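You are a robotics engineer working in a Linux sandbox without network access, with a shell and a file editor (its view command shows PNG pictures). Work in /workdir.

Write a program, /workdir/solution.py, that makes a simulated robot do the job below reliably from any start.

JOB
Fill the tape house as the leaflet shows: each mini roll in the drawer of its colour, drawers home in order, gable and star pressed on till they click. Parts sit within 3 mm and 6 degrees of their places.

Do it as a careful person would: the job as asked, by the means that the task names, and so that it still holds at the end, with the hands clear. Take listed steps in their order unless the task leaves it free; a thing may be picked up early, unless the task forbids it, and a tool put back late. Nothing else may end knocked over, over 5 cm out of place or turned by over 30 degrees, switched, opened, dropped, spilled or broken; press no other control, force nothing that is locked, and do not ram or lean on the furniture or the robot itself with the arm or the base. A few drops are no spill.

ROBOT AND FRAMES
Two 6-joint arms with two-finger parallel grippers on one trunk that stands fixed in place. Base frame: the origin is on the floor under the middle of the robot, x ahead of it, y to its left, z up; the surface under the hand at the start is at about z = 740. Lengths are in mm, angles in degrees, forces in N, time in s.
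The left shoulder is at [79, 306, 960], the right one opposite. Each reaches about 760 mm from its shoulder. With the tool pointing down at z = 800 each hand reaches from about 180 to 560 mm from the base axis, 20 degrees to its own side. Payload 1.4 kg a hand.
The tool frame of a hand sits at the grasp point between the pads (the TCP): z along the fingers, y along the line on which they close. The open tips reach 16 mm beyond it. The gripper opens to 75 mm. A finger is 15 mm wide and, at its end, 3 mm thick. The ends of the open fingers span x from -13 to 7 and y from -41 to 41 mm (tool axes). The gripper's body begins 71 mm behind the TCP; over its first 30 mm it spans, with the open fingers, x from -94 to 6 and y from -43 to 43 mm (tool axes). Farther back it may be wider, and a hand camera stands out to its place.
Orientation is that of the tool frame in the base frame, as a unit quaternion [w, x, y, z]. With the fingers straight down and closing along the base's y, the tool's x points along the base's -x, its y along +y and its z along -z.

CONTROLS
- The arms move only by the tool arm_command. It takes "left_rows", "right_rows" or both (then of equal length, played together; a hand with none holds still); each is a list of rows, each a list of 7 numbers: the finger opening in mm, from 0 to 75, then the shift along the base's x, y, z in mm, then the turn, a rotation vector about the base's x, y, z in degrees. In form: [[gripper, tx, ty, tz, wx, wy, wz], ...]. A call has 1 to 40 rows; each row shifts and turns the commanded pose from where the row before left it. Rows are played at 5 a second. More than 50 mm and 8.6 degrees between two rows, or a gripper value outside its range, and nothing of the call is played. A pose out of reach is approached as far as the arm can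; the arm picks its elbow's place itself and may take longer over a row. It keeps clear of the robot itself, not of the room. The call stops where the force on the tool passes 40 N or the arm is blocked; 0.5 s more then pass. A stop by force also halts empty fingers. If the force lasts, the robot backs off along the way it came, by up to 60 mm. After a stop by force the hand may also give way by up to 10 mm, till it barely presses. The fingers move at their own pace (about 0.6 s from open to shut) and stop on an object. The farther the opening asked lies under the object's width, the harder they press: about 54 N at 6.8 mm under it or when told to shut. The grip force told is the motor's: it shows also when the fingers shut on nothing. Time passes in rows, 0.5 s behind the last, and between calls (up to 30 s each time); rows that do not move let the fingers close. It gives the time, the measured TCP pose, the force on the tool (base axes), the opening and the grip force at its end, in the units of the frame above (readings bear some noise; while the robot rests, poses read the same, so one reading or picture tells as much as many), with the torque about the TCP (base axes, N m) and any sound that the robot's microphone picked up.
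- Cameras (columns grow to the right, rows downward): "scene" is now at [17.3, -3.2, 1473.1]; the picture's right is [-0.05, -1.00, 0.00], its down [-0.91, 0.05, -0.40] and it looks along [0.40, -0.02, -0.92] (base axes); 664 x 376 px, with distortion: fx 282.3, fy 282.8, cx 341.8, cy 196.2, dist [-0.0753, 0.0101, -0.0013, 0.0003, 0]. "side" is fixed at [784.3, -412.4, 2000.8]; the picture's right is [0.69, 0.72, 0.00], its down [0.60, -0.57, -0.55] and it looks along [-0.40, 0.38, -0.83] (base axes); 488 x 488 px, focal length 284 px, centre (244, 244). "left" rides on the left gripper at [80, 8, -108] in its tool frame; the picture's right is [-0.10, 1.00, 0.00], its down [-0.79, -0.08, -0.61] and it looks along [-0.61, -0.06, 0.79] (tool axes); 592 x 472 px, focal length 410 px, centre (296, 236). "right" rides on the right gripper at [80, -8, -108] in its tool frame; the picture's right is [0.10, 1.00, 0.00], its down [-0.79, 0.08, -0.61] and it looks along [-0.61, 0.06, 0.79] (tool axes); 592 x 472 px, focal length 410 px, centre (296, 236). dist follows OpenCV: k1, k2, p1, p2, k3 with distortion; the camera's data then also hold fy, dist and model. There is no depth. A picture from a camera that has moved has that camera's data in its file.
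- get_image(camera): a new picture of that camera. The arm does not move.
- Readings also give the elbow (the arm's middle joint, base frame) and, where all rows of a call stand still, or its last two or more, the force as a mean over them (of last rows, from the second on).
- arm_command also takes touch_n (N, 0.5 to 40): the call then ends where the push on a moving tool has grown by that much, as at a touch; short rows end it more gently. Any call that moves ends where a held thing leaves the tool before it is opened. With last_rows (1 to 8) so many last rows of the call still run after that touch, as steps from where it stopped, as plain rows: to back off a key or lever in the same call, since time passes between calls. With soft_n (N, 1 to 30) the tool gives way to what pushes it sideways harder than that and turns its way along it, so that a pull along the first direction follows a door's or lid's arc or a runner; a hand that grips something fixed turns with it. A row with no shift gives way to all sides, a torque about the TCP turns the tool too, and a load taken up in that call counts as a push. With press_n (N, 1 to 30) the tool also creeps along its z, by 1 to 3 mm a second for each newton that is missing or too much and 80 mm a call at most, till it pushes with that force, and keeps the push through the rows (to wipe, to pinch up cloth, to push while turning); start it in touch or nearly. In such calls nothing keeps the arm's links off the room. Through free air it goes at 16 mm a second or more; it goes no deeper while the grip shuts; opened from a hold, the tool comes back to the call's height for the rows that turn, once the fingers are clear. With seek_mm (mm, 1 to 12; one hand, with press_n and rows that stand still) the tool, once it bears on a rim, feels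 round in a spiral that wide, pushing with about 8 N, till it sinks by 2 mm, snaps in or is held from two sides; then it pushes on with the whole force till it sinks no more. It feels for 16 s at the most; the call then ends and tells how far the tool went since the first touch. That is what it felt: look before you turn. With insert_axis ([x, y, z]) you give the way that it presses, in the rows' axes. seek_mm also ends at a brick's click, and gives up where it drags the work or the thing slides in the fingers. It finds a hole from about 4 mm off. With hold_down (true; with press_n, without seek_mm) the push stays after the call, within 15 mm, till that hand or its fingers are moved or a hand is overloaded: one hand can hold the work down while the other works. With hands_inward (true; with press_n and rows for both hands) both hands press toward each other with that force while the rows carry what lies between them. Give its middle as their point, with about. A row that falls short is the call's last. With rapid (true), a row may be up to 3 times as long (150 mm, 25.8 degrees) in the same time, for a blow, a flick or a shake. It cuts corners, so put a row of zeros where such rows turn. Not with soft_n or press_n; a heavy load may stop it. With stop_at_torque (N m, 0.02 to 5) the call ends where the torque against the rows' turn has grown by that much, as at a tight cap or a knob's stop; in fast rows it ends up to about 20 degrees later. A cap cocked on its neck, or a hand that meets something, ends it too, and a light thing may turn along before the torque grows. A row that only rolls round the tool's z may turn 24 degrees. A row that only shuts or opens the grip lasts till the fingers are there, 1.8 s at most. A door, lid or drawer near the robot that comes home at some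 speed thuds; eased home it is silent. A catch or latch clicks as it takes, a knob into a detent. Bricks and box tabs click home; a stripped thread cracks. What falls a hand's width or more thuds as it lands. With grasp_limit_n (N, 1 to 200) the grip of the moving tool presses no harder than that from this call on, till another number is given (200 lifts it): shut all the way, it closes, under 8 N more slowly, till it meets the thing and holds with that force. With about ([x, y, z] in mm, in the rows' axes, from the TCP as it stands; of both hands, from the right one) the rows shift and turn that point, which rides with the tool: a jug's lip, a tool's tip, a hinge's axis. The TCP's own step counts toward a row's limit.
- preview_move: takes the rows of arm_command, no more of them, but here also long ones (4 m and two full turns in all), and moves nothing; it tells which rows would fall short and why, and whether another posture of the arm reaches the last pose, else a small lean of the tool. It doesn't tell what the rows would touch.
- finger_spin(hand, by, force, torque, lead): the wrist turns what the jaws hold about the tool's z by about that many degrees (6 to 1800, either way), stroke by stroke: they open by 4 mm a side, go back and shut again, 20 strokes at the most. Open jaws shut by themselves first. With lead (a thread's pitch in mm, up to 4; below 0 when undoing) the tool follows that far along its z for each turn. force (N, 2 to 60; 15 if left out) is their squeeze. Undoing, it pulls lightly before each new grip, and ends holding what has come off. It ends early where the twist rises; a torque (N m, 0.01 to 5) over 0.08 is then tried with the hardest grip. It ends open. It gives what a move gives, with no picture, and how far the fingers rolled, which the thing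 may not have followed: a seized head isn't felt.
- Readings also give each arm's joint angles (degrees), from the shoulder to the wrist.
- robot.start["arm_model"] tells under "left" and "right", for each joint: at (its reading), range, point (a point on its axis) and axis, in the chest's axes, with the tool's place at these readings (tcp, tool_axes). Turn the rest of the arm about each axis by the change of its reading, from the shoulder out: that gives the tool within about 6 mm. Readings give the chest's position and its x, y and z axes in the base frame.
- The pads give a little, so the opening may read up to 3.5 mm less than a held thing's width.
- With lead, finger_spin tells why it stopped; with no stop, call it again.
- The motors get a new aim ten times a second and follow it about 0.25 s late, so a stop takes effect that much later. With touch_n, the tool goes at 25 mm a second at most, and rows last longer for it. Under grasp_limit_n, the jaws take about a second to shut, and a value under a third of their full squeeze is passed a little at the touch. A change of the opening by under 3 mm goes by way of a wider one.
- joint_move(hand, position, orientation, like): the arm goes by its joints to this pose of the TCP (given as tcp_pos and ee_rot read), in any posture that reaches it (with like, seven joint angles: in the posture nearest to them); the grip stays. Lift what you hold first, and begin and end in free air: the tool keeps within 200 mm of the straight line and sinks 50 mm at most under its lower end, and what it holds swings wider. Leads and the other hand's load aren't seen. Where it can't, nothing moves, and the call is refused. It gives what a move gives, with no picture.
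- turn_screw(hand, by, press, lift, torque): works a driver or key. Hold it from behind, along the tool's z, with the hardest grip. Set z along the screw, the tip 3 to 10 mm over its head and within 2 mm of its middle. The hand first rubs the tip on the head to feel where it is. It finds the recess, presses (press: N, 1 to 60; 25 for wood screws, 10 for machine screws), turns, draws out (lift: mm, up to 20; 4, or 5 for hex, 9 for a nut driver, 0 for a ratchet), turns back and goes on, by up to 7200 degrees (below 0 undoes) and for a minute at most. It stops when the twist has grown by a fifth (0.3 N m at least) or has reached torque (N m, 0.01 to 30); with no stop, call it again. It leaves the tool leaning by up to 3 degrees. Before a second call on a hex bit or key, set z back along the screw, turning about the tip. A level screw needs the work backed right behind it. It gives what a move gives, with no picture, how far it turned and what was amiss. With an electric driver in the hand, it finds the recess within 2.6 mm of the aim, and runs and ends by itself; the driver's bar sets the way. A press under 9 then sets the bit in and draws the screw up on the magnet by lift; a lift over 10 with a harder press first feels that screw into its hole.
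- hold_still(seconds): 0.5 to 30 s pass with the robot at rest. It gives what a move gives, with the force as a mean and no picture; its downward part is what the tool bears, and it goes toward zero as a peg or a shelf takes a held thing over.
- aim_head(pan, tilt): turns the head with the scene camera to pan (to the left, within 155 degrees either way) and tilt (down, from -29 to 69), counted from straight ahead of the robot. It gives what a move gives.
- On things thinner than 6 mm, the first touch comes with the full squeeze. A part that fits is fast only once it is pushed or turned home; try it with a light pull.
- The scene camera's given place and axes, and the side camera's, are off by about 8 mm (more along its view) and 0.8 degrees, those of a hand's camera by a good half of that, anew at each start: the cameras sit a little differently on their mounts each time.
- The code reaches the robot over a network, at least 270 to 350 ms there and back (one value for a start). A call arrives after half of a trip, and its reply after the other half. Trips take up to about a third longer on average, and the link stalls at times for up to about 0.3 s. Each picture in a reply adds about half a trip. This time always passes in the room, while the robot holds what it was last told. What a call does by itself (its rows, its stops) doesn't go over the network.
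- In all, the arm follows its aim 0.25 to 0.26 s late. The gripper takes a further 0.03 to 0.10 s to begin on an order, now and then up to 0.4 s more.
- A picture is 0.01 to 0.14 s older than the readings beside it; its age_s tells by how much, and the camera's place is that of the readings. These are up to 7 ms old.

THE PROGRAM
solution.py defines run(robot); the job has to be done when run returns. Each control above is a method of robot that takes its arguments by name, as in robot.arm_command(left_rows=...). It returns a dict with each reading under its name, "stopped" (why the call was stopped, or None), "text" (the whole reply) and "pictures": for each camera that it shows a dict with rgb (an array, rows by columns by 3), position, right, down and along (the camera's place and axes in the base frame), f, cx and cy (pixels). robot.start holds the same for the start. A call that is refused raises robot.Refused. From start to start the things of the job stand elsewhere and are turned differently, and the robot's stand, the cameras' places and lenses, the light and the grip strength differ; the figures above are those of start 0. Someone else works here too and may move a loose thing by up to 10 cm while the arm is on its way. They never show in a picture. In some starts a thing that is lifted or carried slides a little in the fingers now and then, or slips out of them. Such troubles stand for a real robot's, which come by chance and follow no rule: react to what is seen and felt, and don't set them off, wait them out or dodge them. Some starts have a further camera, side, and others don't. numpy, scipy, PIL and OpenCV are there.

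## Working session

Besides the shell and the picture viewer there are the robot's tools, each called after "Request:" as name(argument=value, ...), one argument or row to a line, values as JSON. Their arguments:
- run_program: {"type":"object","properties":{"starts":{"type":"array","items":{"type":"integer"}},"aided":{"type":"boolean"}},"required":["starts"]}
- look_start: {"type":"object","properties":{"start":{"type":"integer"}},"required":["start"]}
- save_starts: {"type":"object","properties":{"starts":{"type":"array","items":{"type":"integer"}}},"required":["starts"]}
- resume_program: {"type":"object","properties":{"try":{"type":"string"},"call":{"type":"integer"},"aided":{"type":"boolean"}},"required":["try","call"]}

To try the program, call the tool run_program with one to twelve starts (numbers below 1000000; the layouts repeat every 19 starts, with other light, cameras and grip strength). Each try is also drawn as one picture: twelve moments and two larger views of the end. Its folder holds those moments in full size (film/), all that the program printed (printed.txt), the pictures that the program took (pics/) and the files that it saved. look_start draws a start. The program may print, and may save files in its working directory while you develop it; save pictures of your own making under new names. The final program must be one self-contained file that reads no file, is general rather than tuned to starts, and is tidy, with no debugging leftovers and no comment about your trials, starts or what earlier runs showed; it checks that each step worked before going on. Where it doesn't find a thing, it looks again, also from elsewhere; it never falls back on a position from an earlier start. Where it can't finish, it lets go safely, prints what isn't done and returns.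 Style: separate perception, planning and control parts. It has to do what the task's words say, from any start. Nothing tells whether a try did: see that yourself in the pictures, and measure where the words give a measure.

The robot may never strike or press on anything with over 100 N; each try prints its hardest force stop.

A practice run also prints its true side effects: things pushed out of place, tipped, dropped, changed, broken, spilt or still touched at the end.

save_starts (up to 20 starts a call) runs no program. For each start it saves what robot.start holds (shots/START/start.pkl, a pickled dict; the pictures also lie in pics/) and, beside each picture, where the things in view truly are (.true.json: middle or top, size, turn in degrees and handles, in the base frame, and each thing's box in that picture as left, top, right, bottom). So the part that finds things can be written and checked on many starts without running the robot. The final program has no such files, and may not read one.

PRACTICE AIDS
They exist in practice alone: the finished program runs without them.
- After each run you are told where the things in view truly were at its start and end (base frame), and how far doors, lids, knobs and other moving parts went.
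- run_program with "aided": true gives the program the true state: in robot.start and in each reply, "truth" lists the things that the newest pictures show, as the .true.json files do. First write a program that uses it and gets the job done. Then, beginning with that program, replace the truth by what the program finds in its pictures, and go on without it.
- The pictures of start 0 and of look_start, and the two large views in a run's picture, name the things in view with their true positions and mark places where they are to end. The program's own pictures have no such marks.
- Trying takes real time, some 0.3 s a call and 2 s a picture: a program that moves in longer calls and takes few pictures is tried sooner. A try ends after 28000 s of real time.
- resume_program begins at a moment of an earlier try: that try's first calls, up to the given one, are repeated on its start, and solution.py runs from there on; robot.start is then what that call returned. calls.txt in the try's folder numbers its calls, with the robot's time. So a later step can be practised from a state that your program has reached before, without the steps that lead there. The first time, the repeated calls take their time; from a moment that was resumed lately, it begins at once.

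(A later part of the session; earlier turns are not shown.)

```bash
cd /workdir/dev/src; cat 00_head.py 10_geometry.py 20_shapes.py 30_kinematics.py
```

```text
"""Fill the tape house: rolls into drawers, drawers home in order, then the gable and the star."""

import contextlib
import functools
import itertools
import math
from typing import NamedTuple

import cv2
import numpy as np
from scipy.spatial import ConvexHull
from scipy.spatial.transform import Rotation

cv2.setNumThreads(1)
# =============================================================================
# Geometry. Poses are 4 x 4 matrices (or stacks of them), in mm and degrees.
# =============================================================================

def pose(position=(0, 0, 0), rotation=None):
    matrix = np.eye(4)
    matrix[:3, 3] = position
    if rotation is not None:
        matrix[:3, :3] = rotation
    return matrix


def identities(shape):
    matrix = np.zeros((*shape, 4, 4))
    matrix[...] = np.eye(4)
    return matrix


def shift(x=0.0, y=0.0, z=0.0):
    matrix = identities(np.broadcast(x, y, z).shape)
    matrix[..., 0, 3], matrix[..., 1, 3], matrix[..., 2, 3] = x, y, z
    return matrix


def turn(axis, angle):
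    """A turn about the axis "x", "y" or "z"."""
    i, j = {"x": (1, 2), "y": (2, 0), "z": (0, 1)}[axis]
    angle = np.radians(angle)
    matrix = identities(angle.shape)
    matrix[..., i, i] = matrix[..., j, j] = np.cos(angle)
    matrix[..., j, i] = np.sin(angle)
    matrix[..., i, j] = -matrix[..., j, i]
    return matrix


def upright(x, y, z, yaw):
    return shift(x, y, z) @ turn("z", yaw)


def yaw_of(matrix):
    return np.degrees(np.arctan2(matrix[..., 1, 0] - matrix[..., 0, 1], matrix[..., 0, 0] + matrix[..., 1, 1]))


def lean_of(matrix):
    return np.degrees(np.arccos(matrix[..., 2, 2].clip(-1, 1)))


def levelled(matrix):
    return upright(*matrix[:3, 3], yaw_of(matrix))


def wrap(angle, period=360.0):
    return (angle + period / 2) % period - period / 2


def inverse(matrix):
    result = identities(matrix.shape[:-2])
    result[..., :3, :3] = matrix[..., :3, :3].swapaxes(-1, -2)
    result[..., :3, 3:] = -result[..., :3, :3] @ matrix[..., :3, 3:]
    return result


def carry(matrix, points):
    """Points moved by a pose, or by each pose of a stack."""
    moved = np.asarray(points, float) @ matrix[..., :3, :3].swapaxes(-1, -2)
    return moved + (matrix[:3, 3] if matrix.ndim == 2 else matrix[..., None, :3, 3])


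def from_step(step):
    """The pose of a shift (three numbers) and a rotation vector (three more)."""
    return pose(step[:3], cv2.Rodrigues(np.radians(np.asarray(step[3:], float)))[0])


def turn_vector(rotation):
    return Rotation.from_matrix(rotation).as_rotvec(degrees=True)


def to_step(matrix):
    return np.r_[matrix[:3, 3], turn_vector(matrix[:3, :3])]


def step_map(matrix):
    """Restates small steps made in the frame of a pose as steps in the frame around it."""
    rotation = matrix[:3, :3]
    result = np.zeros((6, 6))
    result[:3, :3] = result[3:, 3:] = rotation
    result[:3, 3:] = np.radians(np.cross(matrix[:3, 3], rotation.T).T)
    return result


def between(start, end, count):
    """Poses on the straight way from start to end, both included."""
    shares = np.linspace(0, 1, count + 1)[:, None]
    poses = identities([count + 1])
    swing = turn_vector(end[:3, :3] @ start[:3, :3].T)
    poses[:, :3, :3] = Rotation.from_rotvec(shares * swing, degrees=True).as_matrix() @ start[:3, :3]
    poses[:, :3, 3] = start[:3, 3] + shares * (end[:3, 3] - start[:3, 3])
    return poses


def gap(a, b):
    """Level distance between the origins of poses."""
    return np.linalg.norm(a[..., :2, 3] - b[..., :2, 3], axis=-1)


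def grid(*axes):
    """One flat array for each axis; together they run through all combinations."""
    return [values.ravel() for values in np.meshgrid(*axes, indexing="ij")]


def box(x, y, z):
    return np.array(grid(x, y, z), float).T


def prism(outline, axis, ends):
    """The corners of a convex outline drawn out along an axis (0, 1 or 2)."""
    return np.vstack([np.insert(np.array(outline, float), axis, end, axis=1) for end in ends])


def circle(radius, count, centre=(0, 0)):
    angles = np.arange(count) * 2 * np.pi / count
    return np.c_[np.cos(angles), np.sin(angles)] * radius + centre


def stroke(start, end, spacing):
    """Evenly spaced points on a straight line, with its direction."""
    start, span = np.array(start, float), np.subtract(end, start)
    length = np.linalg.norm(span)
    count = max(1, round(length / spacing))
    return start + np.outer((np.arange(count) + 0.5) / count, span), np.tile(span / length, (count, 1))


def outline_strokes(outline, axis, level, spacing):
    corners = prism(outline, axis, [level])
    return [stroke(a, b, spacing) for a, b in zip(corners, np.roll(corners, 1, axis=0))]


def ring_stroke(radius, centre, axis, level, count):
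    return (prism(circle(radius, count, centre), axis, [level]),
            prism(circle(1, count)[:, ::-1] * (-1, 1), axis, [0]))


def oblong(first, second):
    """The outline of a rectangle, given its extent along two axes."""
    return [(first[0], second[0]), (first[1], second[0]), (first[1], second[1]), (first[0], second[1])]


class Solids:
    """A union of convex solids, each given by its corners."""

    def __init__(self, corners):
        self.corners = corners
        self.hulls = [ConvexHull(c) for c in corners]
        self.faces = [h.equations[np.unique(h.equations.round(3) + 0.0, axis=0, return_index=True)[1]]
                      for h in self.hulls]
        most = max(len(f) for f in self.faces)
        self.planes = np.array([np.vstack([f] + [f[:1]] * (most - len(f))) for f in self.faces])
        every = np.vstack(corners)
        self.bounds = np.array([every.min(axis=0), every.max(axis=0)])
        self.centre = self.bounds.mean(axis=0)
        self.radius = np.linalg.norm(every - self.centre, axis=1).max()

    def heights(self, points):
        flat = self.planes.reshape(-1, 4)
        return (flat[:, :3] @ points.T + flat[:, 3:]).reshape(*self.planes.shape[:2], len(points))

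    def distance(self, points):
        """A lower bound of each point's distance; below zero inside."""
        return self.heights(points).max(axis=1).min(axis=0)

    def hides(self, points, eye, skin=0.15):
        """Whether the line of sight from each point to the eye passes through a solid."""
        start = self.heights(points) + skin
        slope = self.heights(eye[None]) + skin - start
        slope[np.abs(slope) < 1e-9] = 1e-9
        crossing = -start / slope
        enter = np.where(slope < 0, crossing, 0.0).max(axis=1).clip(0.0)
        leave = np.where(slope > 0, crossing, 1.0).min(axis=1).clip(None, 1.0)
        return (enter < leave).any(axis=0)

    def creases(self, spacing):
        """Points on the true edges of the union, with the edges' directions."""
        points, directions = [], []
        around = circle(0.25, 24) @ turn("z", 4.0)[:2, :2]
        for corners, faces in zip(self.corners, self.faces):
            on = np.abs(corners @ faces[:, :3].T + faces[:, 3]) < 0.01
            for i, j in itertools.combinations(range(len(corners)), 2):
                shared = faces[on[i] & on[j], :3]
                if len(shared) != 2 or shared[0] @ shared[1] > 0.9:
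                    continue
                spots, along = stroke(corners[i], corners[j], spacing)
                ring = around @ np.array([shared[0], np.cross(along[0], shared[0])])
                filled = self.distance((spots[:, None] + ring).reshape(-1, 3)) < 0
                filled = filled.reshape(len(spots), -1).mean(axis=1)
                keep = (np.abs(filled - 0.5) > 0.06) & (filled < 0.94)
                points.append(spots[keep])
                directions.append(along[keep])
        points, directions = np.vstack(points), np.vstack(directions)
        single = np.unique(points.round(1), axis=0, return_index=True)[1]
        return points[single], directions[single]

    def surface(self, spacing):
        """All corners, and points spread over the faces about that far apart."""
        points = []
        for corners, hull in zip(self.corners, self.hulls):
            for a, b, c in corners[hull.simplices]:
                steps = int(2 * np.linalg.norm([a - b, b - c, c - a], axis=1).max() / spacing) + 2
                u, v = grid(np.linspace(0, 1, steps), np.linspace(0, 1, steps))
                inside = u + v < 1.001
                points.append(a + np.outer(u[inside], b - a) + np.outer(v[inside], c - a))
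        points = np.vstack(points)
        points = points[self.distance(points) > -0.1]
        single = np.unique((points / spacing).round(), axis=0, return_index=True)[1]
        return np.vstack([points[single], *self.corners])


class Shape:
    """A rigid thing: solids that hide, lines that show, its bulk, and spots that bear its colour."""

    def __init__(self, solids, spacing=None, rounded=(), lines=(), bulk=None, paint=None):
        self.solids = Solids([*solids, *rounded])
        lines = [*lines, *([Solids(solids).creases(spacing)] if spacing else [])]
        self.points, self.directions = (np.vstack(part) for part in zip(*lines))
        self.bulk = Solids(bulk) if bulk else self.solids
        self.skin = self.bulk.surface(max(7.0, self.bulk.radius / 9))
        self.paint = paint
# =============================================================================
# The kit and the hand. A part's x runs from its front to its back; z = 0 is its foot.
# =============================================================================

TABLE = 740.0
TABLE_AREA = np.array([(180.0, -800.0), (900.0, 800.0)])
RIM_WIDTH = 12.0
MAX_OPENING = 75.0

# The leaflet's order: the upper row from left to right, then the lower row.
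COLOURS = ("red", "white", "green", "yellow", "blue", "orange", "purple", "pink")
# Their full tints, as log(red / green) and log(green / blue).
TINTS = np.array([(0.95, 0.10), (0.06, 0.08), (-0.44, 0.58), (0.24, 1.03),
                  (-0.27, -0.49), (0.6, 0.74), (0.34, -0.54), (0.55, -0.12)])
CUBBY_PITCH = 53.65
CUBBIES = {colour: shift(24.3, CUBBY_PITCH * (1.5 - k % 4), 53.65 if k < 4 else 22.1)
           for k, colour in enumerate(COLOURS)}
ROLL_SEAT = shift(z=4.5)
GABLE_SEAT = shift(28.0, 0.0, 93.3)
STAR_SEAT = shift(z=70.0)
GABLE_IN_HOLDER = shift(z=16.0)
STAR_IN_BLOCK = shift(z=18.0)
CORE = 10.85  # The radius of a roll's hole.
PEG = 10.0  # The length of the gable's pegs and of the star's tab.


def roll_shape():
    rings = ((17.5, 15.0, 32), (17.5, 0.7, 32), (13.2, 15.0, 16), (CORE, 15.0, 24))
    return Shape([], rounded=[prism(circle(17.5, 16), 2, (0, 15))],
                 lines=[ring_stroke(radius, (0, 0), 2, level, count) for radius, level, count in rings],
                 paint=prism(circle(17.5, 16), 2, (2.5, 7.5, 12.5)))


def drawer_shape():
    outer, inner, height = (-24, 24), (-21, 21), (0, 26)
    walls = [box((-24, -21), outer, height), box((21, 24), outer, height), box(inner, (-24, -21), height),
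             box(inner, (21, 24), height), box(inner, inner, (0, 4.5))]
    knob = [prism(circle(5.4, 12, (0, 13)), 0, (-35.8, -29.3)), prism(circle(3.5, 6, (0, 13)), 0, (-29.3, -24))]
    across = (-15, -8, 8, 15)
    return Shape(walls, 4.3, knob, [ring_stroke(5.5, (0, 13), 0, x, 12) for x in (-35.8, -29.3)],
                 bulk=[box(outer, outer, height), box((-36, -24), (-5.5, 5.5), (7.5, 18.5))],
                 paint=np.vstack([box(across, (-24, -21, 21, 24), (17, 22)), box((-24, -21, 21, 24), across, (17, 22)),
                                  box(across, across, [4.5])]))


def house_shape():
    sides = [-109.3, *(CUBBY_PITCH * k + edge for k in (-1.5, -0.5, 0.5, 1.5) for edge in (-24.8, 24.8)), 109.3]
    base, top = box((-1, 84.3), (-114.5, 114.5), (0, 22.1)), box((0, 56), (-114.7, 114.7), (81.3, 93.3))
    walls = [box((0, 48.4), sides[k:k + 2], (22.1, 81.3)) for k in range(0, 10, 2)]
    back, shelf = box((48.4, 52.4), (-109.3, 109.3), (22.1, 81.3)), box((0, 48.4), sides[1::7], (49.6, 53.65))
    holes = [ring_stroke(4.1, (28, y), 2, 93.3, 12) for y in (-60, 60)]
    band = outline_strokes(oblong((-108.9, 108.9), (2.8, 18.4)), 0, -1.0, 6.3)
    return Shape([base, top, back, shelf, *walls], 6.3, lines=holes + band,
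                 bulk=[base, top, box((0, 52.4), (-109.3, 109.3), (22, 82))])


def gable_shape():
    board = prism([(-112.5, 0), (112.5, 0), (112.5, 6), (11, 70), (-11, 70), (-112.5, 6)], 0, (-8, 8))
    marks = outline_strokes(oblong((-2.65, 2.65), (-5.25, 5.25)), 2, 70.0, 2.1)
    for face in (-8.0, 8.0):
        marks += [*outline_strokes([(-99, 3.7), (99, 3.7), (0, 66.7)], 0, face, 6.3),
                  ring_stroke(16.0, (0, 29.6), 0, face, 20)]
    pegs = [prism(circle(3.5, 6, (0, y)), 2, (-PEG, 0)) for y in (-60, 60)]
    return Shape([board], 6.3, lines=marks, bulk=[board, *pegs])


def star_shape():
    angles = np.radians(36 * np.arange(10))
    outline = np.c_[np.sin(angles), np.cos(angles)] * np.tile([[24.0], [11.4]], (5, 1)) + (0, 33)
    rays = [prism([outline[k - 1], outline[k], outline[k + 1], (0, 33)], 0, (-6, 6)) for k in range(0, 10, 2)]
    stem, tab = box((-6, 6), (-6.5, 6.5), (0, 33)), box((-2.3, 2.3), (-4.9, 4.9), (-PEG, 0))
    return Shape([*rays, stem], 2.7, bulk=[*rays, stem, tab])


def leaflet_shape():
    sheet = [(0, -210, 2.5), (0, 210, 2.5), (148.5, 210, 259.5), (148.5, -210, 259.5)]
    return Shape([np.array([*sheet, (150, -210, 0), (150, 210, 0)], float)],
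                 lines=[stroke(sheet[k - 1], sheet[k], 7.0) for k in (0, 1, 2)])


def finger_shape(side):
    """One finger, with its pad in the plane y = 0. Its bulk runs straight from its tip to the gripper's far corner."""
    profile = ((16, -4.5, 1.5), (3, -17, 3.85), (-11, -27, 6.35), (-50, -55, 22.5), (-62, -64, 23))
    sections = [box((back, 7), (0, side * thickness), [z]) for z, back, thickness in profile]
    solid = [box((1.03 * z - 21, 7), (0, side * thickness), [z]) for z, _, thickness in profile[1:]]
    pad = box((-8, 7), (0, side * 3.2), [16])
    outer = [(7, side * thickness, z) for z, _, thickness in profile]
    lines = [stroke(outer[0], outer[2], 1.5), stroke(outer[2], outer[3], 2.0),
             stroke((7, 0.4 * side, 16), (7, 1.1 * side, 16), 0.15)]
    return Shape([np.vstack(sections[:3]), np.vstack(sections[2:])], lines=lines,
                 bulk=[np.vstack([pad, *solid[:2]]), np.vstack(solid[1:])])


def joined(*parts):
    """Shapes, each with its shift, as one shape."""
    return Shape([carry(place, corners) for shape, place in parts for corners in shape.solids.corners],
                 lines=[(carry(place, shape.points), shape.directions) for shape, place in parts])


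ROLL, DRAWER, HOUSE, GABLE, STAR = roll_shape(), drawer_shape(), house_shape(), gable_shape(), star_shape()
HOLDER = Shape([box((-30, 30), (-125, 125), (0, 16))], 6.3)
BLOCK = Shape([box((-25, 25), (-30, 30), (0, 18))], 3.1)
FULL_HOLDER = joined((HOLDER, np.eye(4)), (GABLE, GABLE_IN_HOLDER))
FULL_BLOCK = joined((BLOCK, np.eye(4)), (STAR, STAR_IN_BLOCK))
STANDS = {FULL_HOLDER: (HOLDER, GABLE, GABLE_IN_HOLDER), FULL_BLOCK: (BLOCK, STAR, STAR_IN_BLOCK)}
LEAFLET = leaflet_shape()
SMALL = (ROLL, DRAWER)
NOUNS = {ROLL: "roll", DRAWER: "drawer", HOUSE: "house", GABLE: "gable", STAR: "star", HOLDER: "gable's rest",
         BLOCK: "star's block", LEAFLET: "leaflet"}
FINGERS = {side: finger_shape(side) for side in (1, -1)}
PALM = Shape([box((-70, 8), (-58, 58), (-100, -58))], 20.0)
WRIST = Shape([prism(circle(44, 8, (-44, 0)), 2, (-207, -80)), box((-15, 100), (-22, 22), (-137, -92))], 50.0)


def hand_parts(tool, opening):
    """The shapes of a gripper, each with its pose."""
    return [(PALM, tool), *((FINGERS[side], tool @ shift(y=side * opening / 2)) for side in FINGERS)]
# =============================================================================
# Kinematics: the arm as drawn, and as it truly stands
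# =============================================================================

JOINT_LOW = np.array([-148.0, -88.0, 22.0, -88.0, 2.0, -118.0])
JOINT_HIGH = np.array([173.0, 118.0, 175.0, 88.0, 178.0, 118.0])
UPPER_ARM, FOREARM, WRIST_LINK = 264.0, np.array([-60.0, 245.0]), 74.0
FLANGE_TO_TOOL = shift(44.0, 0.0, 166.3)
LINK_MASSES = ((1.47, (0, 0, 130)), (0.98, (-50, 0, 125)), (0.47, (-35, 0, 55)), (0.4, (0, 0, 10)),
               (0.55, (0, 0, 75)))
FINGERS_DOWN = turn("y", 180.0)


def pointing(yaw, tilt, roll=0.0):
    """The tool pointing down, tilted toward the direction yaw and rolled about its own z."""
    return turn("z", yaw) @ turn("y", np.negative(tilt)) @ turn("z", roll) @ FINGERS_DOWN


class Chain:
    """One arm's links. Side is +1 for the left arm and -1 for the right, its mirror image."""

    def __init__(self, side, chest):
        self.side = side
        self.shoulder = np.add(chest, (60.0, 300.0 * side, 0.0))
        mirror = np.diag([1.0, side, 1.0, 1.0])
        self.mount = mirror @ from_step([79.7, 7.8, -107.9, -28.44, -31.38, 91.77]) @ np.diag([side, 1.0, 1.0, 1.0])

    def frames(self, joints):
        """The frames of the six joints and of the tool."""
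        q = np.moveaxis(joints, -1, 0)
        links = (pose(self.shoulder) @ turn("z", -self.side * q[0]),
                 shift(20.0) @ turn("y", q[1]),
                 shift(z=UPPER_ARM) @ turn("y", q[2]),
                 shift(FOREARM[0], 0.0, FOREARM[1]) @ turn("y", q[3]),
                 shift(z=WRIST_LINK) @ turn("x", self.side * (90 - q[4])),
                 turn("z", -self.side * q[5]),
                 FLANGE_TO_TOOL)
        return list(itertools.accumulate(links, np.matmul))

    def tool(self, joints):
        return self.frames(joints)[-1]

    def axes(self, frames):
        """The directions about which the joints' angles grow."""
        signs = (-self.side, 1, 1, 1, -self.side, -self.side)
        return [sign * frame[..., :3, k] for frame, sign, k in zip(frames, signs, (2, 1, 1, 1, 0, 2))]

    def twists(self, frames):
        """The step about the origin that a degree of each joint gives, as six columns."""
        axes = np.array(self.axes(frames))
        return np.c_[np.radians(np.cross([frame[:3, 3] for frame in frames[:6]], axes)), axes].T

    def loads(self, joints):
        """The torque (N m) that the arm's own weight puts on each joint."""
        frames = self.frames(joints)
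        axes = self.axes(frames)
        loads, moment, mass = np.zeros(np.shape(joints)), 0.0, 0.0
        for k in range(5, 0, -1):
            link_mass, centre = LINK_MASSES[k - 1]
            mass += link_mass
            moment = moment + link_mass * (frames[k] @ (*centre, 1.0))[..., :3]
            lever = moment - mass * frames[k][..., :3, 3]
            loads[..., k] = 9.81e-3 * (lever[..., 0] * axes[k][..., 1] - lever[..., 1] * axes[k][..., 0])
        return loads

    def solve(self, tool):
        """The joint angles for tool poses. Where the arm is too short, the elbow is past its limit by as much."""
        wrist = (tool @ inverse(FLANGE_TO_TOOL))[..., :3, 3] - self.shoulder
        azimuth = np.degrees(np.arctan2(wrist[..., 1], wrist[..., 0]))
        hand = turn("z", -azimuth) @ tool @ FINGERS_DOWN
        pitch = np.arctan2(hand[..., 0, 2], hand[..., 2, 2])
        sway = np.degrees(np.arcsin(-hand[..., 1, 2].clip(-1, 1)))
        roll = np.degrees(np.arctan2(hand[..., 1, 0], hand[..., 1, 1]))
        out = np.hypot(wrist[..., 0], wrist[..., 1]) - 20.0 + WRIST_LINK * np.sin(pitch)
        up = wrist[..., 2] + WRIST_LINK * np.cos(pitch)
        forearm = np.linalg.norm(FOREARM)
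        cosine = (out ** 2 + up ** 2 - UPPER_ARM ** 2 - forearm ** 2) / (2 * UPPER_ARM * forearm)
        bend = np.arccos(cosine.clip(-1, 1))
        lift = np.arctan2(out, up) - np.arctan2(forearm * np.sin(bend), UPPER_ARM + forearm * np.cos(bend))
        elbow = bend - np.arctan2(*FOREARM)
        return np.stack([-self.side * azimuth, np.degrees(lift), np.degrees(elbow) - 100 * (cosine - 1).clip(0),
                         np.degrees(pitch - lift - elbow) + 180, 90 + self.side * sway, self.side * roll], axis=-1)

    def sharpen(self, joints, position):
        """Coarsely read joint angles, corrected by the finer reading of the tool's position."""
        frames = self.frames(joints)
        rates = (step_map(pose(-frames[-1][:3, 3])) @ self.twists(frames))[:3]
        miss = position - frames[-1][:3, 3]
        return joints + rates.T @ np.linalg.solve(rates @ rates.T + 2.0 * np.eye(3), miss)


def slack(joints):
    """How many degrees are left to the nearest joint limit."""
    return np.minimum(joints - JOINT_LOW, JOINT_HIGH - joints).min(axis=-1)


def unstretched(joints, least=21.0):
    """Rows of joint angles with the elbow kept from going straight, which shortens the arm by next to nothing."""
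    bent = joints + np.outer((least - joints[:, 2].clip(13.8)).clip(0), (0, -0.49, 0, -0.51, 0, 0))
    bent[:, 2] = bent[:, 2].clip(least)
    return bent


class ArmModel:
    """Where a hand truly is, given its motors' readings and the faults estimated so far."""

    shape = PALM
    OFFSETS, FLEX, BASE, MOUNT, WANDER = (slice(k, k + 6) for k in range(0, 30, 6))
    EXPECTED = np.r_[np.zeros(6), 0, 0.05, 0.2, 0.35, 0.8, 0, 0, 0, 0, 0, -0.8, 0, np.zeros(12)]
    WANDER_SPREAD = np.array([0.5, 0.5, 0.5, 0.08, 0.08, 0.08])
    SPREAD = np.r_[1.5, 1.5, 2, 3, 2, 2.5, 0.01, 0.05, 0.15, 0.4, 0.6, 0.01, 10, 10, 10, 0.4, 0.8, 0.1,
                   2.5, 2.5, 5, 0.5, 0.5, 0.5, WANDER_SPREAD]
    BACKLASH = np.array([0.14, 0.04, 0.02, 0.02, 0.06, 0.05])

    def __init__(self, name, chest, estimate):
        self.name = name
        self.chain = Chain(1 if name == "left" else -1, chest)
        self.estimate = estimate
        self.slot = estimate.add(self.EXPECTED, self.SPREAD)
        self.joints = None
        self.heading = np.zeros(6)
        self.travelled = 0.0
        self.opening = MAX_OPENING
        self.known = None, None

    def read(self, joints, opening):
        if self.joints is not None:
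            self.heading = (self.heading + (joints - self.joints) / self.BACKLASH).clip(-1, 1)
            self.travelled += np.linalg.norm(joints - self.joints)
        self.joints, self.opening = joints, max(0.0, opening)

    @property
    def faults(self):
        return self.estimate.mean[self.slot]

    @property
    def base(self):
        return pose(self.chain.shoulder) @ from_step(self.faults[self.BASE]) @ pose(-self.chain.shoulder)

    def bending(self, joints):
        return self.faults[self.OFFSETS] + self.faults[self.FLEX] * self.chain.loads(joints)

    def frames(self, joints, heading=0.0):
        base = self.base
        frames = [base @ f for f in self.chain.frames(joints + self.bending(joints) - self.BACKLASH * heading)]
        frames[-1] = frames[-1] @ from_step(self.faults[self.WANDER])
        return frames

    def solve(self, tool):
        """The readings at which the tool truly has these poses, backlash aside."""
        true = self.chain.solve(inverse(self.base) @ tool @ inverse(from_step(self.faults[self.WANDER])))
        return true - self.bending(true - self.bending(true))

    @property
    def pose(self):
        state = self.joints.tobytes(), self.faults.tobytes()
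        if state != self.known[0]:
            self.known = state, self.frames(self.joints, self.heading)[-1]
        return self.known[1]

    @property
    def mount(self):
        return self.chain.mount @ from_step(self.faults[self.MOUNT])

    @property
    def camera(self):
        return self.pose @ self.mount

    def rates(self):
        """The tool's step about the origin for a unit of each unknown."""
        frames = self.frames(self.joints, self.heading)
        twists = self.chain.twists(frames)
        block = np.hstack([twists, twists * self.chain.loads(self.joints), step_map(pose(self.chain.shoulder)),
                           np.zeros((6, 6)), step_map(frames[-1])])
        return self.estimate.columns(self.slot, block)

    def mount_rates(self):
        """The same for the camera, as far as it does not move with the tool."""
        return self.estimate.columns(self.slot[self.MOUNT], step_map(self.camera))

    def forget_wander(self):
        """What the model leaves unexplained fades as the arm moves on."""
        kept = 0.9 * math.exp(-self.travelled / 40)
        self.estimate.fade(self.slot[self.WANDER], kept, self.WANDER_SPREAD * math.sqrt(1 - kept ** 2))
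        self.travelled = 0.0
```

```bash
cd /workdir/dev/src; cat 40_vision.py 45_estimate.py
```

```text
# =============================================================================
# Perception: edges in a hand camera's picture, matched with the shapes
# =============================================================================

def edge_grain(slope_x, slope_y):
    """How clearly edges run in which direction, as vectors at twice their normals' angle."""
    xx, yy, xy = (np.einsum("ijk,ijk->ij", a, b)
                  for a, b in ((slope_x, slope_x), (slope_y, slope_y), (slope_x, slope_y)))
    strength = xx + yy + CLEAR_EDGE ** 2
    return np.dstack([(xx - yy) / strength, 2 * xy / strength])


def blurred(image, width):
    return cv2.GaussianBlur(image, (0, 0), width)


def doubled(normals):
    return np.c_[normals[:, 0] ** 2 - normals[:, 1] ** 2, 2 * normals[:, 0] * normals[:, 1]]


def slopes(image):
    return cv2.Scharr(image, -1, 1, 0, scale=1 / 32), cv2.Scharr(image, -1, 0, 1, scale=1 / 32)


CLEAR_EDGE = 0.03
EDGE_NOISE = 1.2
TONE_MIX = np.array([[0.4, 0.45, 0.15], [1.0, -1.0, 0.0], [-0.5, -0.5, 1.0]], np.float32)


def camera_of(data):
    return pose(data["position"], np.array([data["right"], data["down"], data["along"]]).T)


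class Picture:
    """A hand camera's picture. Poses given to it are in the camera's frame."""

    def __init__(self, data):
        self.rgb = np.ascontiguousarray(data["rgb"])
        self.focal = data["f"]
        self.centre = np.array([data["cx"], data["cy"]]) - 0.5
        self.size = np.array(self.rgb.shape[1::-1])
        self.tone = cv2.transform(cv2.log(blurred(self.rgb.astype(np.float32), 0.7) + 20), TONE_MIX)
        self.slopes = slopes(self.tone)

    def grains(self):
        """The edge grain, blurred much and little."""
        grain = edge_grain(*self.slopes)
        return blurred(grain, 2.0), blurred(grain, 0.6)

    def pixels(self, points):
        return points[..., :2] / np.maximum(points[..., 2:], 1.0) * self.focal + self.centre

    def at(self, image, pixels):
        return cv2.remap(image, pixels[None].astype(np.float32), None, cv2.INTER_LINEAR)[0]

    def sees(self, points, screens):
        """Which points lie in the picture, behind none of the screens (shapes with poses)."""
        pixels = self.pixels(points)
        seen = (points[:, 2] > 20) & (pixels > 3).all(axis=1) & (pixels < self.size - 4).all(axis=1)
        for shape, place in screens:
            centre = carry(place, shape.solids.centre)
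            share = (points @ centre / (points ** 2).sum(axis=1)).clip(0, 1)
            near = seen & (np.linalg.norm(points * share[:, None] - centre, axis=1) < shape.solids.radius)
            if near.any():
                back = inverse(place)
                seen[near] = ~shape.solids.hides(carry(back, points[near]), back[:3, 3])
        return seen

    def lines(self, points, directions):
        """For edge points: their pixels, their normals, and how much of their length shows."""
        pixels = self.pixels(points)
        along = self.pixels(points + 0.1 * directions) - pixels
        length = np.linalg.norm(along, axis=1) + 1e-9
        return pixels, np.c_[-along[:, 1], along[:, 0]] / length[:, None], 10 * length * points[:, 2] / self.focal

    def edge_offsets(self, pixels, normals, reach):
        """The way along each normal to the likeliest edge, and that edge's clarity from 0 to 1."""
        steps = np.linspace(-reach - 1, reach + 1, 4 * math.ceil(reach) + 5)
        spots = (pixels[:, None] + steps[:, None] * normals[:, None]).astype(np.float32)
        slope_x, slope_y = (cv2.remap(s, spots, None, cv2.INTER_CUBIC) for s in self.slopes)
        nx, ny = normals.T[:, :, None, None].astype(np.float32)
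        across = np.sqrt(((slope_x * nx + slope_y * ny) ** 2).sum(axis=2))
        along = np.sqrt(((slope_y * nx - slope_x * ny) ** 2).sum(axis=2))[:, 1:-1]
        middle = across[:, 1:-1]
        peak = (middle >= across[:, :-2]) & (middle > across[:, 2:]) & (middle > 1.5 * along)
        clarity = peak * middle ** 2 / (middle ** 2 + (0.7 * CLEAR_EDGE) ** 2)
        rows = np.arange(len(pixels))
        best = (clarity * np.exp(-0.5 * (steps[1:-1] / (0.6 * reach)) ** 2)).argmax(axis=1)
        before, top, after = (across[rows, best + k] for k in range(3))
        refinement = ((after - before) / np.maximum(2 * top - before - after, 1e-9)).clip(-1, 1)
        return steps[best + 1] + refinement * (steps[1] - steps[0]) / 2, clarity[rows, best]

    def contrast(self, channel, high, low, hidden):
        """For each row of point pairs, how plainly a channel is higher at the one than at the other."""
        values, clear = [], True
        for points in (high, low):
            pixels = self.pixels(points).astype(np.float32)
            values.append(cv2.remap(channel, pixels, None, cv2.INTER_LINEAR))
            clear &= (cv2.remap(1 - hidden, pixels, None, cv2.INTER_NEAREST) > 0) & (points[..., 2] > 50)
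        return (clear * (((values[0] - values[1]) / 0.25).clip(0, 1) - 0.4)).sum(axis=1)

    def silhouettes(self, screens, grow):
        mask = np.zeros(self.rgb.shape[:2], np.uint8)
        for shape, place in screens:
            for corners in shape.bulk.corners:
                points = carry(place, corners)
                if (points[:, 2] > 5).all():
                    cv2.fillConvexPoly(mask, cv2.convexHull(self.pixels(points).astype(np.int32)), 1)
        return cv2.dilate(mask, np.ones((2 * grow + 1,) * 2, np.uint8))


class Sighting:
    """A shape fitted to a picture's edges, starting from a guess with a 6 x 6 spread.

    Support is the share of its edges that were found; balance is the same for its worst direction.
    """

    def __init__(self, picture, shape, guess, spread, screens):
        self.picture, self.shape, self.screens = picture, shape, screens
        self.guess = self.pose = guess
        self.spread = spread + 1e-6 * np.eye(6)
        self.information, self.pull = np.zeros((6, 6)), np.zeros(6)
        self.weights = np.zeros(0)
        self.support = self.evidence = self.balance = 0.0
        self.distance = np.linalg.norm(carry(guess, shape.solids.centre))
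        self.coarseness = max(1.0, 0.4 * picture.focal / self.distance)
        self.find_shown()
        if len(self.shown) >= 16:
            self.search()
            self.refine()

    def project(self, chosen):
        points = carry(self.pose, self.shape.points[chosen])
        return points, *self.picture.lines(points, self.shape.directions[chosen] @ self.pose[:3, :3].T)

    def find_shown(self):
        """Notes which edge points show, and what share they are of those that face the camera."""
        points, _, _, length = self.project(slice(None))
        facing = (length > 0.25) & ~self.shape.solids.hides(self.shape.points, inverse(self.pose)[:3, 3])
        self.shown = np.flatnonzero(facing)[self.picture.sees(points[facing], self.screens)]
        self.share = len(self.shown) / max(1, facing.sum())

    def rates(self, chosen, points, normals):
        """Pixels along each normal for a unit step of the shape in its own frame."""
        slope = np.c_[normals, -(normals * points[:, :2]).sum(axis=1) / points[:, 2]]
        slope = slope * self.picture.focal / points[:, 2:] @ self.pose[:3, :3]
        return np.c_[slope, np.radians(np.cross(self.shape.points[chosen], slope))]

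    def search(self):
        """Tries poses all over the spread, where that is wider than an edge's reach."""
        chosen = self.shown[::max(1, len(self.shown) // 90)]
        points, pixels, normals, _ = self.project(chosen)
        root = np.linalg.cholesky(self.spread)
        moves = np.stack([self.rates(chosen, points, np.tile(axis, (len(chosen), 1))) @ root for axis in np.eye(2)], 1)
        width = np.sqrt((moves ** 2).sum(axis=(1, 2)).mean())
        if width < 1.2:
            return
        dice = np.random.default_rng(0)
        tries = np.vstack([np.zeros(6), 1.3 * dice.normal(size=(int(min(4000, 150 + 40 * width ** 2)), 6))])
        moves, pixels, wanted = (np.float32(a) for a in (moves.reshape(-1, 6).T, pixels, doubled(normals).ravel()))
        coarse, fine = self.picture.grains
        for grain, scatter in ((coarse, 0.5), (coarse, 0.3), (fine, 0.2), (fine, 0.1), (fine, 0.0)):
            spots = pixels + (np.float32(tries) @ moves).reshape(len(tries), -1, 2)
            fits = cv2.remap(grain, spots, None, cv2.INTER_LINEAR).reshape(len(tries), -1) @ wanted / len(chosen)
            best = tries[np.argsort(0.002 * (tries ** 2).sum(axis=1) - fits)[:12]]
            tries = np.vstack([best, np.repeat(best, 20, axis=0) + scatter * dice.normal(size=(240, 6))])
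        self.pose = self.pose @ from_step(root @ best[0])

    def refine(self):
        stiffness = np.linalg.inv(self.spread)
        coarseness = self.coarseness
        for reach in (3.5, 3.0, 2.5, 2.0, 2.0):
            if reach in (3.5, 2.5):
                self.find_shown()
                if len(self.shown) < 16:
                    self.support = self.evidence = 0.0
                    return
            points, pixels, normals, _ = self.project(self.shown)
            offsets, clarity = self.picture.edge_offsets(pixels, normals, reach * coarseness)
            self.weights = clarity / (1 + (offsets / (0.5 * reach * coarseness)) ** 2) ** 2
            rates = self.rates(self.shown, points, normals) / coarseness
            self.information = rates.T @ (rates * self.weights[:, None])
            self.pull = rates.T @ (self.weights * offsets / coarseness)
            strayed = to_step(inverse(self.guess) @ self.pose)
            step = np.linalg.solve(self.information + stiffness, self.pull - stiffness @ strayed)
            self.pose = self.pose @ from_step(step)
            self.pull -= self.information @ step
        self.support, self.evidence = self.weights.mean(), self.weights.sum()
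        possible = rates[:, :2].T @ rates[:, :2] + 0.1 * np.eye(2)
        self.balance = np.linalg.eigvals(np.linalg.solve(possible, self.information[:2, :2])).real.min()

    def measurement(self, guess):
        """As a linear measurement of the step from a guess: its rates, its value and its noise."""
        values, vectors = np.linalg.eigh(self.information)
        roots, vectors = np.sqrt(values[values > 1e-3]), vectors[:, values > 1e-3].T
        rates = roots[:, None] * vectors
        value = rates @ to_step(inverse(guess) @ self.pose) + vectors @ self.pull / roots
        floor = np.repeat([0.15, 10.0 / self.shape.solids.radius], 3) * (20 if self.shape is LEAFLET else 1)
        return rates, value, EDGE_NOISE ** 2 * np.eye(len(roots)) + rates * floor ** 2 @ rates.T

    def knob_votes(self):
        """How well a drawer's knob shows on each of its four sides, from the present front on."""
        votes = np.zeros(4)
        knob = DRAWER.points[:, 0] < -25
        for k, place in enumerate(self.pose @ turn("z", 90.0 * np.arange(4))):
            points = carry(place, DRAWER.points[knob])
            pixels, normals, length = self.picture.lines(points, DRAWER.directions[knob] @ place[:3, :3].T)
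            shown = self.picture.sees(points, [*self.screens, (DRAWER, place)]) & (length > 0.25)
            if shown.sum() > 3:
                offsets, clarity = self.picture.edge_offsets(pixels[shown], normals[shown], 2 * self.coarseness)
                votes[k] = (clarity / (1 + (offsets / self.coarseness) ** 2) ** 2 - 0.25).sum()
        return votes

    def colour(self):
        """The middling colour of the shape's painted spots, if enough of them show."""
        points = carry(self.pose, self.shape.paint)
        points = points[self.picture.sees(points, [*self.screens, (self.shape, self.pose)])]
        if len(points) < 5:
            return None
        return np.median(np.log(self.picture.at(self.picture.rgb, self.picture.pixels(points)) + 8.0), axis=0)


class Finder:
    """Finds where a shape may stand, by the level outline that it has at one height."""

    def __init__(self, shape, level, symmetry, cell, yaw_step, least_score, most):
        self.shape, self.level, self.symmetry, self.cell = shape, level, symmetry, cell
        self.least_score, self.most = least_score, most
        self.yaws = np.arange(0.0, symmetry, yaw_step) if symmetry else np.zeros(1)
        flat = (np.abs(shape.points[:, 2] - level) < 0.5) & (np.abs(shape.directions[:, 2]) < 0.1)
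        self.middle = shift(*(shape.points[flat].min(axis=0) + shape.points[flat].max(axis=0))[:2] / 2)
        self.points, self.directions = carry(inverse(self.middle), shape.points[flat]), shape.directions[flat]
        self.reach = math.ceil(np.linalg.norm(self.points[:, :2], axis=1).max() / cell)

    def plan_view(self, picture, camera, hidden):
        """The edge grain as seen from above at the outline's height, and that view's corner."""
        corner = camera[:2, 3] + 0.35 * SIGHT * camera[:2, 2] / np.linalg.norm(camera[:2, 2]) - 0.7 * SIGHT
        size = (round(1.4 * SIGHT / self.cell),) * 2
        plane = inverse(camera)[:3] @ [[self.cell, 0, corner[0]], [0, self.cell, corner[1]],
                                       [0, 0, TABLE + self.level], [0, 0, 1]]
        lens = np.array([[picture.focal, 0, picture.centre[0]], [0, picture.focal, picture.centre[1]], [0, 0, 1]])
        tone = blurred(picture.tone, 0.35 * self.cell)
        tone, clear = (cv2.warpPerspective(image, lens @ plane, size, flags=cv2.INTER_LINEAR | cv2.WARP_INVERSE_MAP)
                       for image in (tone, 1 - hidden))
        columns, rows = np.arange(size[0]), np.arange(size[1])[:, None]
        depth = plane[2, 0] * columns + plane[2, 1] * rows + plane[2, 2]
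        clear = cv2.erode(clear, np.ones((5, 5), np.uint8)) * ((depth > 60) & (depth < SIGHT))
        return blurred(edge_grain(*(slope * clear[..., None] for slope in slopes(tone))), 0.9), corner

    def candidates(self, picture, camera, hidden):
        """Likely poses on the table, the best first."""
        grain, corner = self.plan_view(picture, camera, hidden)
        grain = cv2.copyMakeBorder(grain, *[self.reach] * 4, cv2.BORDER_CONSTANT).transpose(2, 0, 1).copy()
        height, width = np.subtract(grain.shape[1:], 2 * self.reach)
        scores = []
        for yaw in self.yaws:
            spin = turn("z", yaw)
            cells = np.rint(carry(spin, self.points)[:, :2] / self.cell).astype(int) + self.reach
            stencil = np.zeros((2, 2 * self.reach + 1, 2 * self.reach + 1), np.float32)
            np.add.at(stencil.transpose(2, 1, 0), tuple(cells.T), -doubled(carry(spin, self.directions)) / len(cells))
            scores.append(sum(cv2.matchTemplate(g, s, cv2.TM_CCORR) for g, s in zip(grain, stencil)))
        best = np.max(scores, axis=0)
        rows, columns = np.nonzero((best == cv2.dilate(best, np.ones((9, 9)))) & (best > self.least_score))
        found = []
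        for k in np.argsort(-best[rows, columns]):
            spot = corner + self.cell * np.array([columns[k], rows[k]])
            if (spot > TABLE_AREA[0]).all() and (spot < TABLE_AREA[1]).all():
                yaw = self.yaws[np.argmax([score[rows[k], columns[k]] for score in scores])]
                found.append(upright(*spot, TABLE, yaw) @ inverse(self.middle))
        return found[:self.most]

    def twins(self, place):
        """The poses that share an outline with this one."""
        turns = np.arange(0.0, 360.0, self.symmetry or 360)
        return place @ self.middle @ turn("z", turns) @ inverse(self.middle)


class HolderFinder(Finder):
    """From low down, the long edges of the gable's rest are easily confused, so places along the view are tried too."""

    def candidates(self, picture, camera, hidden):
        places = super().candidates(picture, camera, hidden)
        for best in places[:1]:
            away = (best - camera)[:2, 3] / gap(best, camera)
            places[1:1] = [shift(*way * away) @ best for way in (22, 44, 66, -22, -44)]
        return places


class LeafletFinder(Finder):
    """The leaflet's lower edge tells its heading, and its bright sides tell its place along that edge."""

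    def candidates(self, picture, camera, hidden):
        places = [twin for place in super().candidates(picture, camera, hidden) for twin in self.twins(place)
                  if abs(yaw_of(twin)) < 40 and twin[0, 3] > 550]
        if not places:
            return []
        places = np.concatenate([place @ shift(y=np.arange(-240.0, 240.0, 3.0)) for place in places])
        sides = self.shape.points[(self.shape.points[:, 2] > 3) & (self.shape.points[:, 2] < 200)]
        inner, outer = (carry(inverse(camera) @ places, sides * (1, scale, 1)) for scale in (0.98, 1.02))
        scores = picture.contrast(picture.tone[..., 0], inner, outer, hidden)
        return [places[scores.argmax()]] if scores.max() > 4 else []


def find_rim(picture, camera, hidden, side):
    """The table's wooden rim on the left (+1) or right (-1): how plain it is, its y at x = 0, and its slope."""
    offsets, slants = (values[:, None] for values in grid(np.arange(380.0, 950.0, 3.0), np.arange(-0.16, 0.17, 0.02)))
    x = np.arange(200.0, 850.0, 16.0)
    line = np.stack(np.broadcast_arrays(x, side * offsets + slants * (x - 500), TABLE), axis=-1)
    table, rim = (carry(inverse(camera), line + (0, side * beside, 0)) for beside in (-7.0, 6.0))
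    scores = picture.contrast(picture.tone[..., 2], table, rim, hidden)
    inner = np.flatnonzero(scores >= min(scores.max(), max(4.0, 0.7 * scores.max())))
    inner = inner[offsets[inner, 0] < offsets[inner, 0].min() + 20]
    best = inner[scores[inner].argmax()]
    return scores[best], side * offsets[best, 0] - 500 * slants[best, 0], slants[best, 0]


SIGHT = 600.0
FINDERS = {ROLL: Finder(ROLL, 15.0, 0, 2.0, 0, 0.4, 7), DRAWER: Finder(DRAWER, 26.0, 90, 2.0, 10.0, 0.3, 7),
           HOUSE: Finder(HOUSE, 93.3, 180, 4.0, 4.0, 0.12, 8),
           FULL_HOLDER: HolderFinder(FULL_HOLDER, 16.0, 180, 4.0, 4.0, 0.14, 3),
           FULL_BLOCK: Finder(FULL_BLOCK, 18.0, 180, 2.5, 10.0, 0.14, 4),
           HOLDER: Finder(HOLDER, 16.0, 180, 4.0, 4.0, 0.14, 3), BLOCK: Finder(BLOCK, 18.0, 180, 2.5, 10.0, 0.2, 4),
           LEAFLET: LeafletFinder(LEAFLET, 2.5, 180, 5.0, 3.0, 0.14, 4)}
# =============================================================================
# Perception: one estimate of the arms' faults and of where all things are
# =============================================================================

class Estimate:
    """A Gaussian belief about all unknown numbers. A slot is the index array of some of them."""

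    def __init__(self):
        self.mean, self.spread = np.zeros(0), np.zeros((0, 0))

    def add(self, mean, deviations):
        slot = len(self.mean) + np.arange(len(mean))
        self.mean = np.r_[self.mean, mean]
        self.spread = np.pad(self.spread, (0, len(mean)))
        self.loosen(slot, deviations)
        return slot

    def loosen(self, slot, deviations):
        self.spread[slot, slot] += np.square(deviations)

    def fade(self, slot, kept, deviations):
        self.mean[slot] *= kept
        self.spread[slot] *= kept
        self.spread[:, slot] *= kept
        self.loosen(slot, deviations)

    def columns(self, slot, block):
        rates = np.zeros((len(block), len(self.mean)))
        rates[:, slot] = block
        return rates

    def doubt(self, rates):
        return rates @ self.spread @ rates.T

    def surprise(self, rates, miss, noise):
        return miss @ np.linalg.solve(self.doubt(rates) + noise, miss)

    def absorb(self, rates, miss, noise):
        shared = rates @ self.spread
        gain = np.linalg.solve(shared @ rates.T + noise, shared).T
        self.mean += gain @ miss
        self.spread -= gain @ shared
        self.spread = (self.spread + self.spread.T) / 2


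def sliding(level, yaw):
    """The deviations of a thing that may have slid over the table."""
    return np.array([level, level, 0.0, 0.0, 0.0, yaw])


def floating(way, angle):
    """The deviations of a thing that may have moved in any way."""
    return np.repeat([way, angle], 3).astype(float)


class Thing:
    """Something that stands on the table, or whose bearer is another thing or an arm."""

    def __init__(self, shape, estimate, slot):
        self.shape, self.estimate, self.slot = shape, estimate, slot
        self.name = None
        self.play = sliding(4.0, 4.0)
        self.bearer, self.seat = None, np.eye(4)
        self.tints, self.side_votes = [], np.zeros(4)
        self.sighting, self.last_support = None, 0.0
        self.seen = self.missed = self.lapses = 0
        self.first_pose = None

    def __str__(self):
        return f"{self.colour} {NOUNS[self.shape]}" if self.shape in SMALL else NOUNS[self.shape]

    def put(self, bearer, seat, deviations, play=None):
        """Gives it a new bearer. Its play is how it may move there unnoticed."""
        self.bearer, self.seat = bearer, seat
        self.play = sliding(4.0, 4.0) if play is None else play
        self.estimate.fade(self.slot, 0.0, self.apparent(deviations))

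    def put_on_table(self, place, deviations):
        self.put(None, upright(*place[:2, 3], TABLE, yaw_of(place)), deviations)

    def loosen(self, deviations):
        self.estimate.loosen(self.slot, self.apparent(deviations))

    @contextlib.contextmanager
    def supposed(self, place):
        """For planning: lets a thing on the table seem to stand elsewhere for a while."""
        seat, self.seat = self.seat, place @ inverse(from_step(self.estimate.mean[self.slot]))
        yield
        self.seat = seat

    def apparent(self, deviations):
        """A roll's turn about its axis does not show."""
        return deviations * (1, 1, 1, 1, 1, self.shape is not ROLL)

    def spin(self, angle):
        """Renames the sides of a thing that looks the same when turned by this angle."""
        spun = turn("z", angle)
        change = step_map(inverse(spun))
        self.seat = self.seat @ spun
        self.estimate.mean[self.slot] = change @ self.estimate.mean[self.slot]
        self.estimate.spread[self.slot] = change @ self.estimate.spread[self.slot]
        self.estimate.spread[:, self.slot] = self.estimate.spread[:, self.slot] @ change.T
        self.side_votes = np.roll(self.side_votes, -round(angle / 90))

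    @property
    def place(self):
        """The pose in the bearer's frame."""
        return self.seat @ from_step(self.estimate.mean[self.slot])

    @property
    def pose(self):
        return self.bearer.pose @ self.place if self.bearer else self.place

    @property
    def home(self):
        """Where it stood when a hand first came to it."""
        return self.pose if self.first_pose is None else self.first_pose

    @property
    def root(self):
        """What it moves with: itself, a thing on the table or an arm."""
        return self.bearer.root if isinstance(self.bearer, Thing) else self.bearer or self

    @property
    def colour(self):
        """The nearest colour, however pale it shows."""
        if self.name in COLOURS or not self.tints:
            return self.name if self.shape in SMALL else None
        tint = np.median(self.tints, axis=0)
        fullness = (TINTS @ tint / (TINTS ** 2).sum(axis=1)).clip(0.45, 1.05)
        return COLOURS[np.linalg.norm(tint - fullness[:, None] * TINTS, axis=1).argmin()]

    @property
    def faintness(self):
        """How much support it may lack beyond the usual: white shows badly, and so does what has been overlooked."""
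        return (0.06 * (self.name == "white") + 0.04 * min(2, self.lapses)) * (self.shape in SMALL)

    def rates(self):
        own = self.estimate.columns(self.slot, step_map(self.pose))
        return own + self.bearer.rates() if self.bearer else own
```

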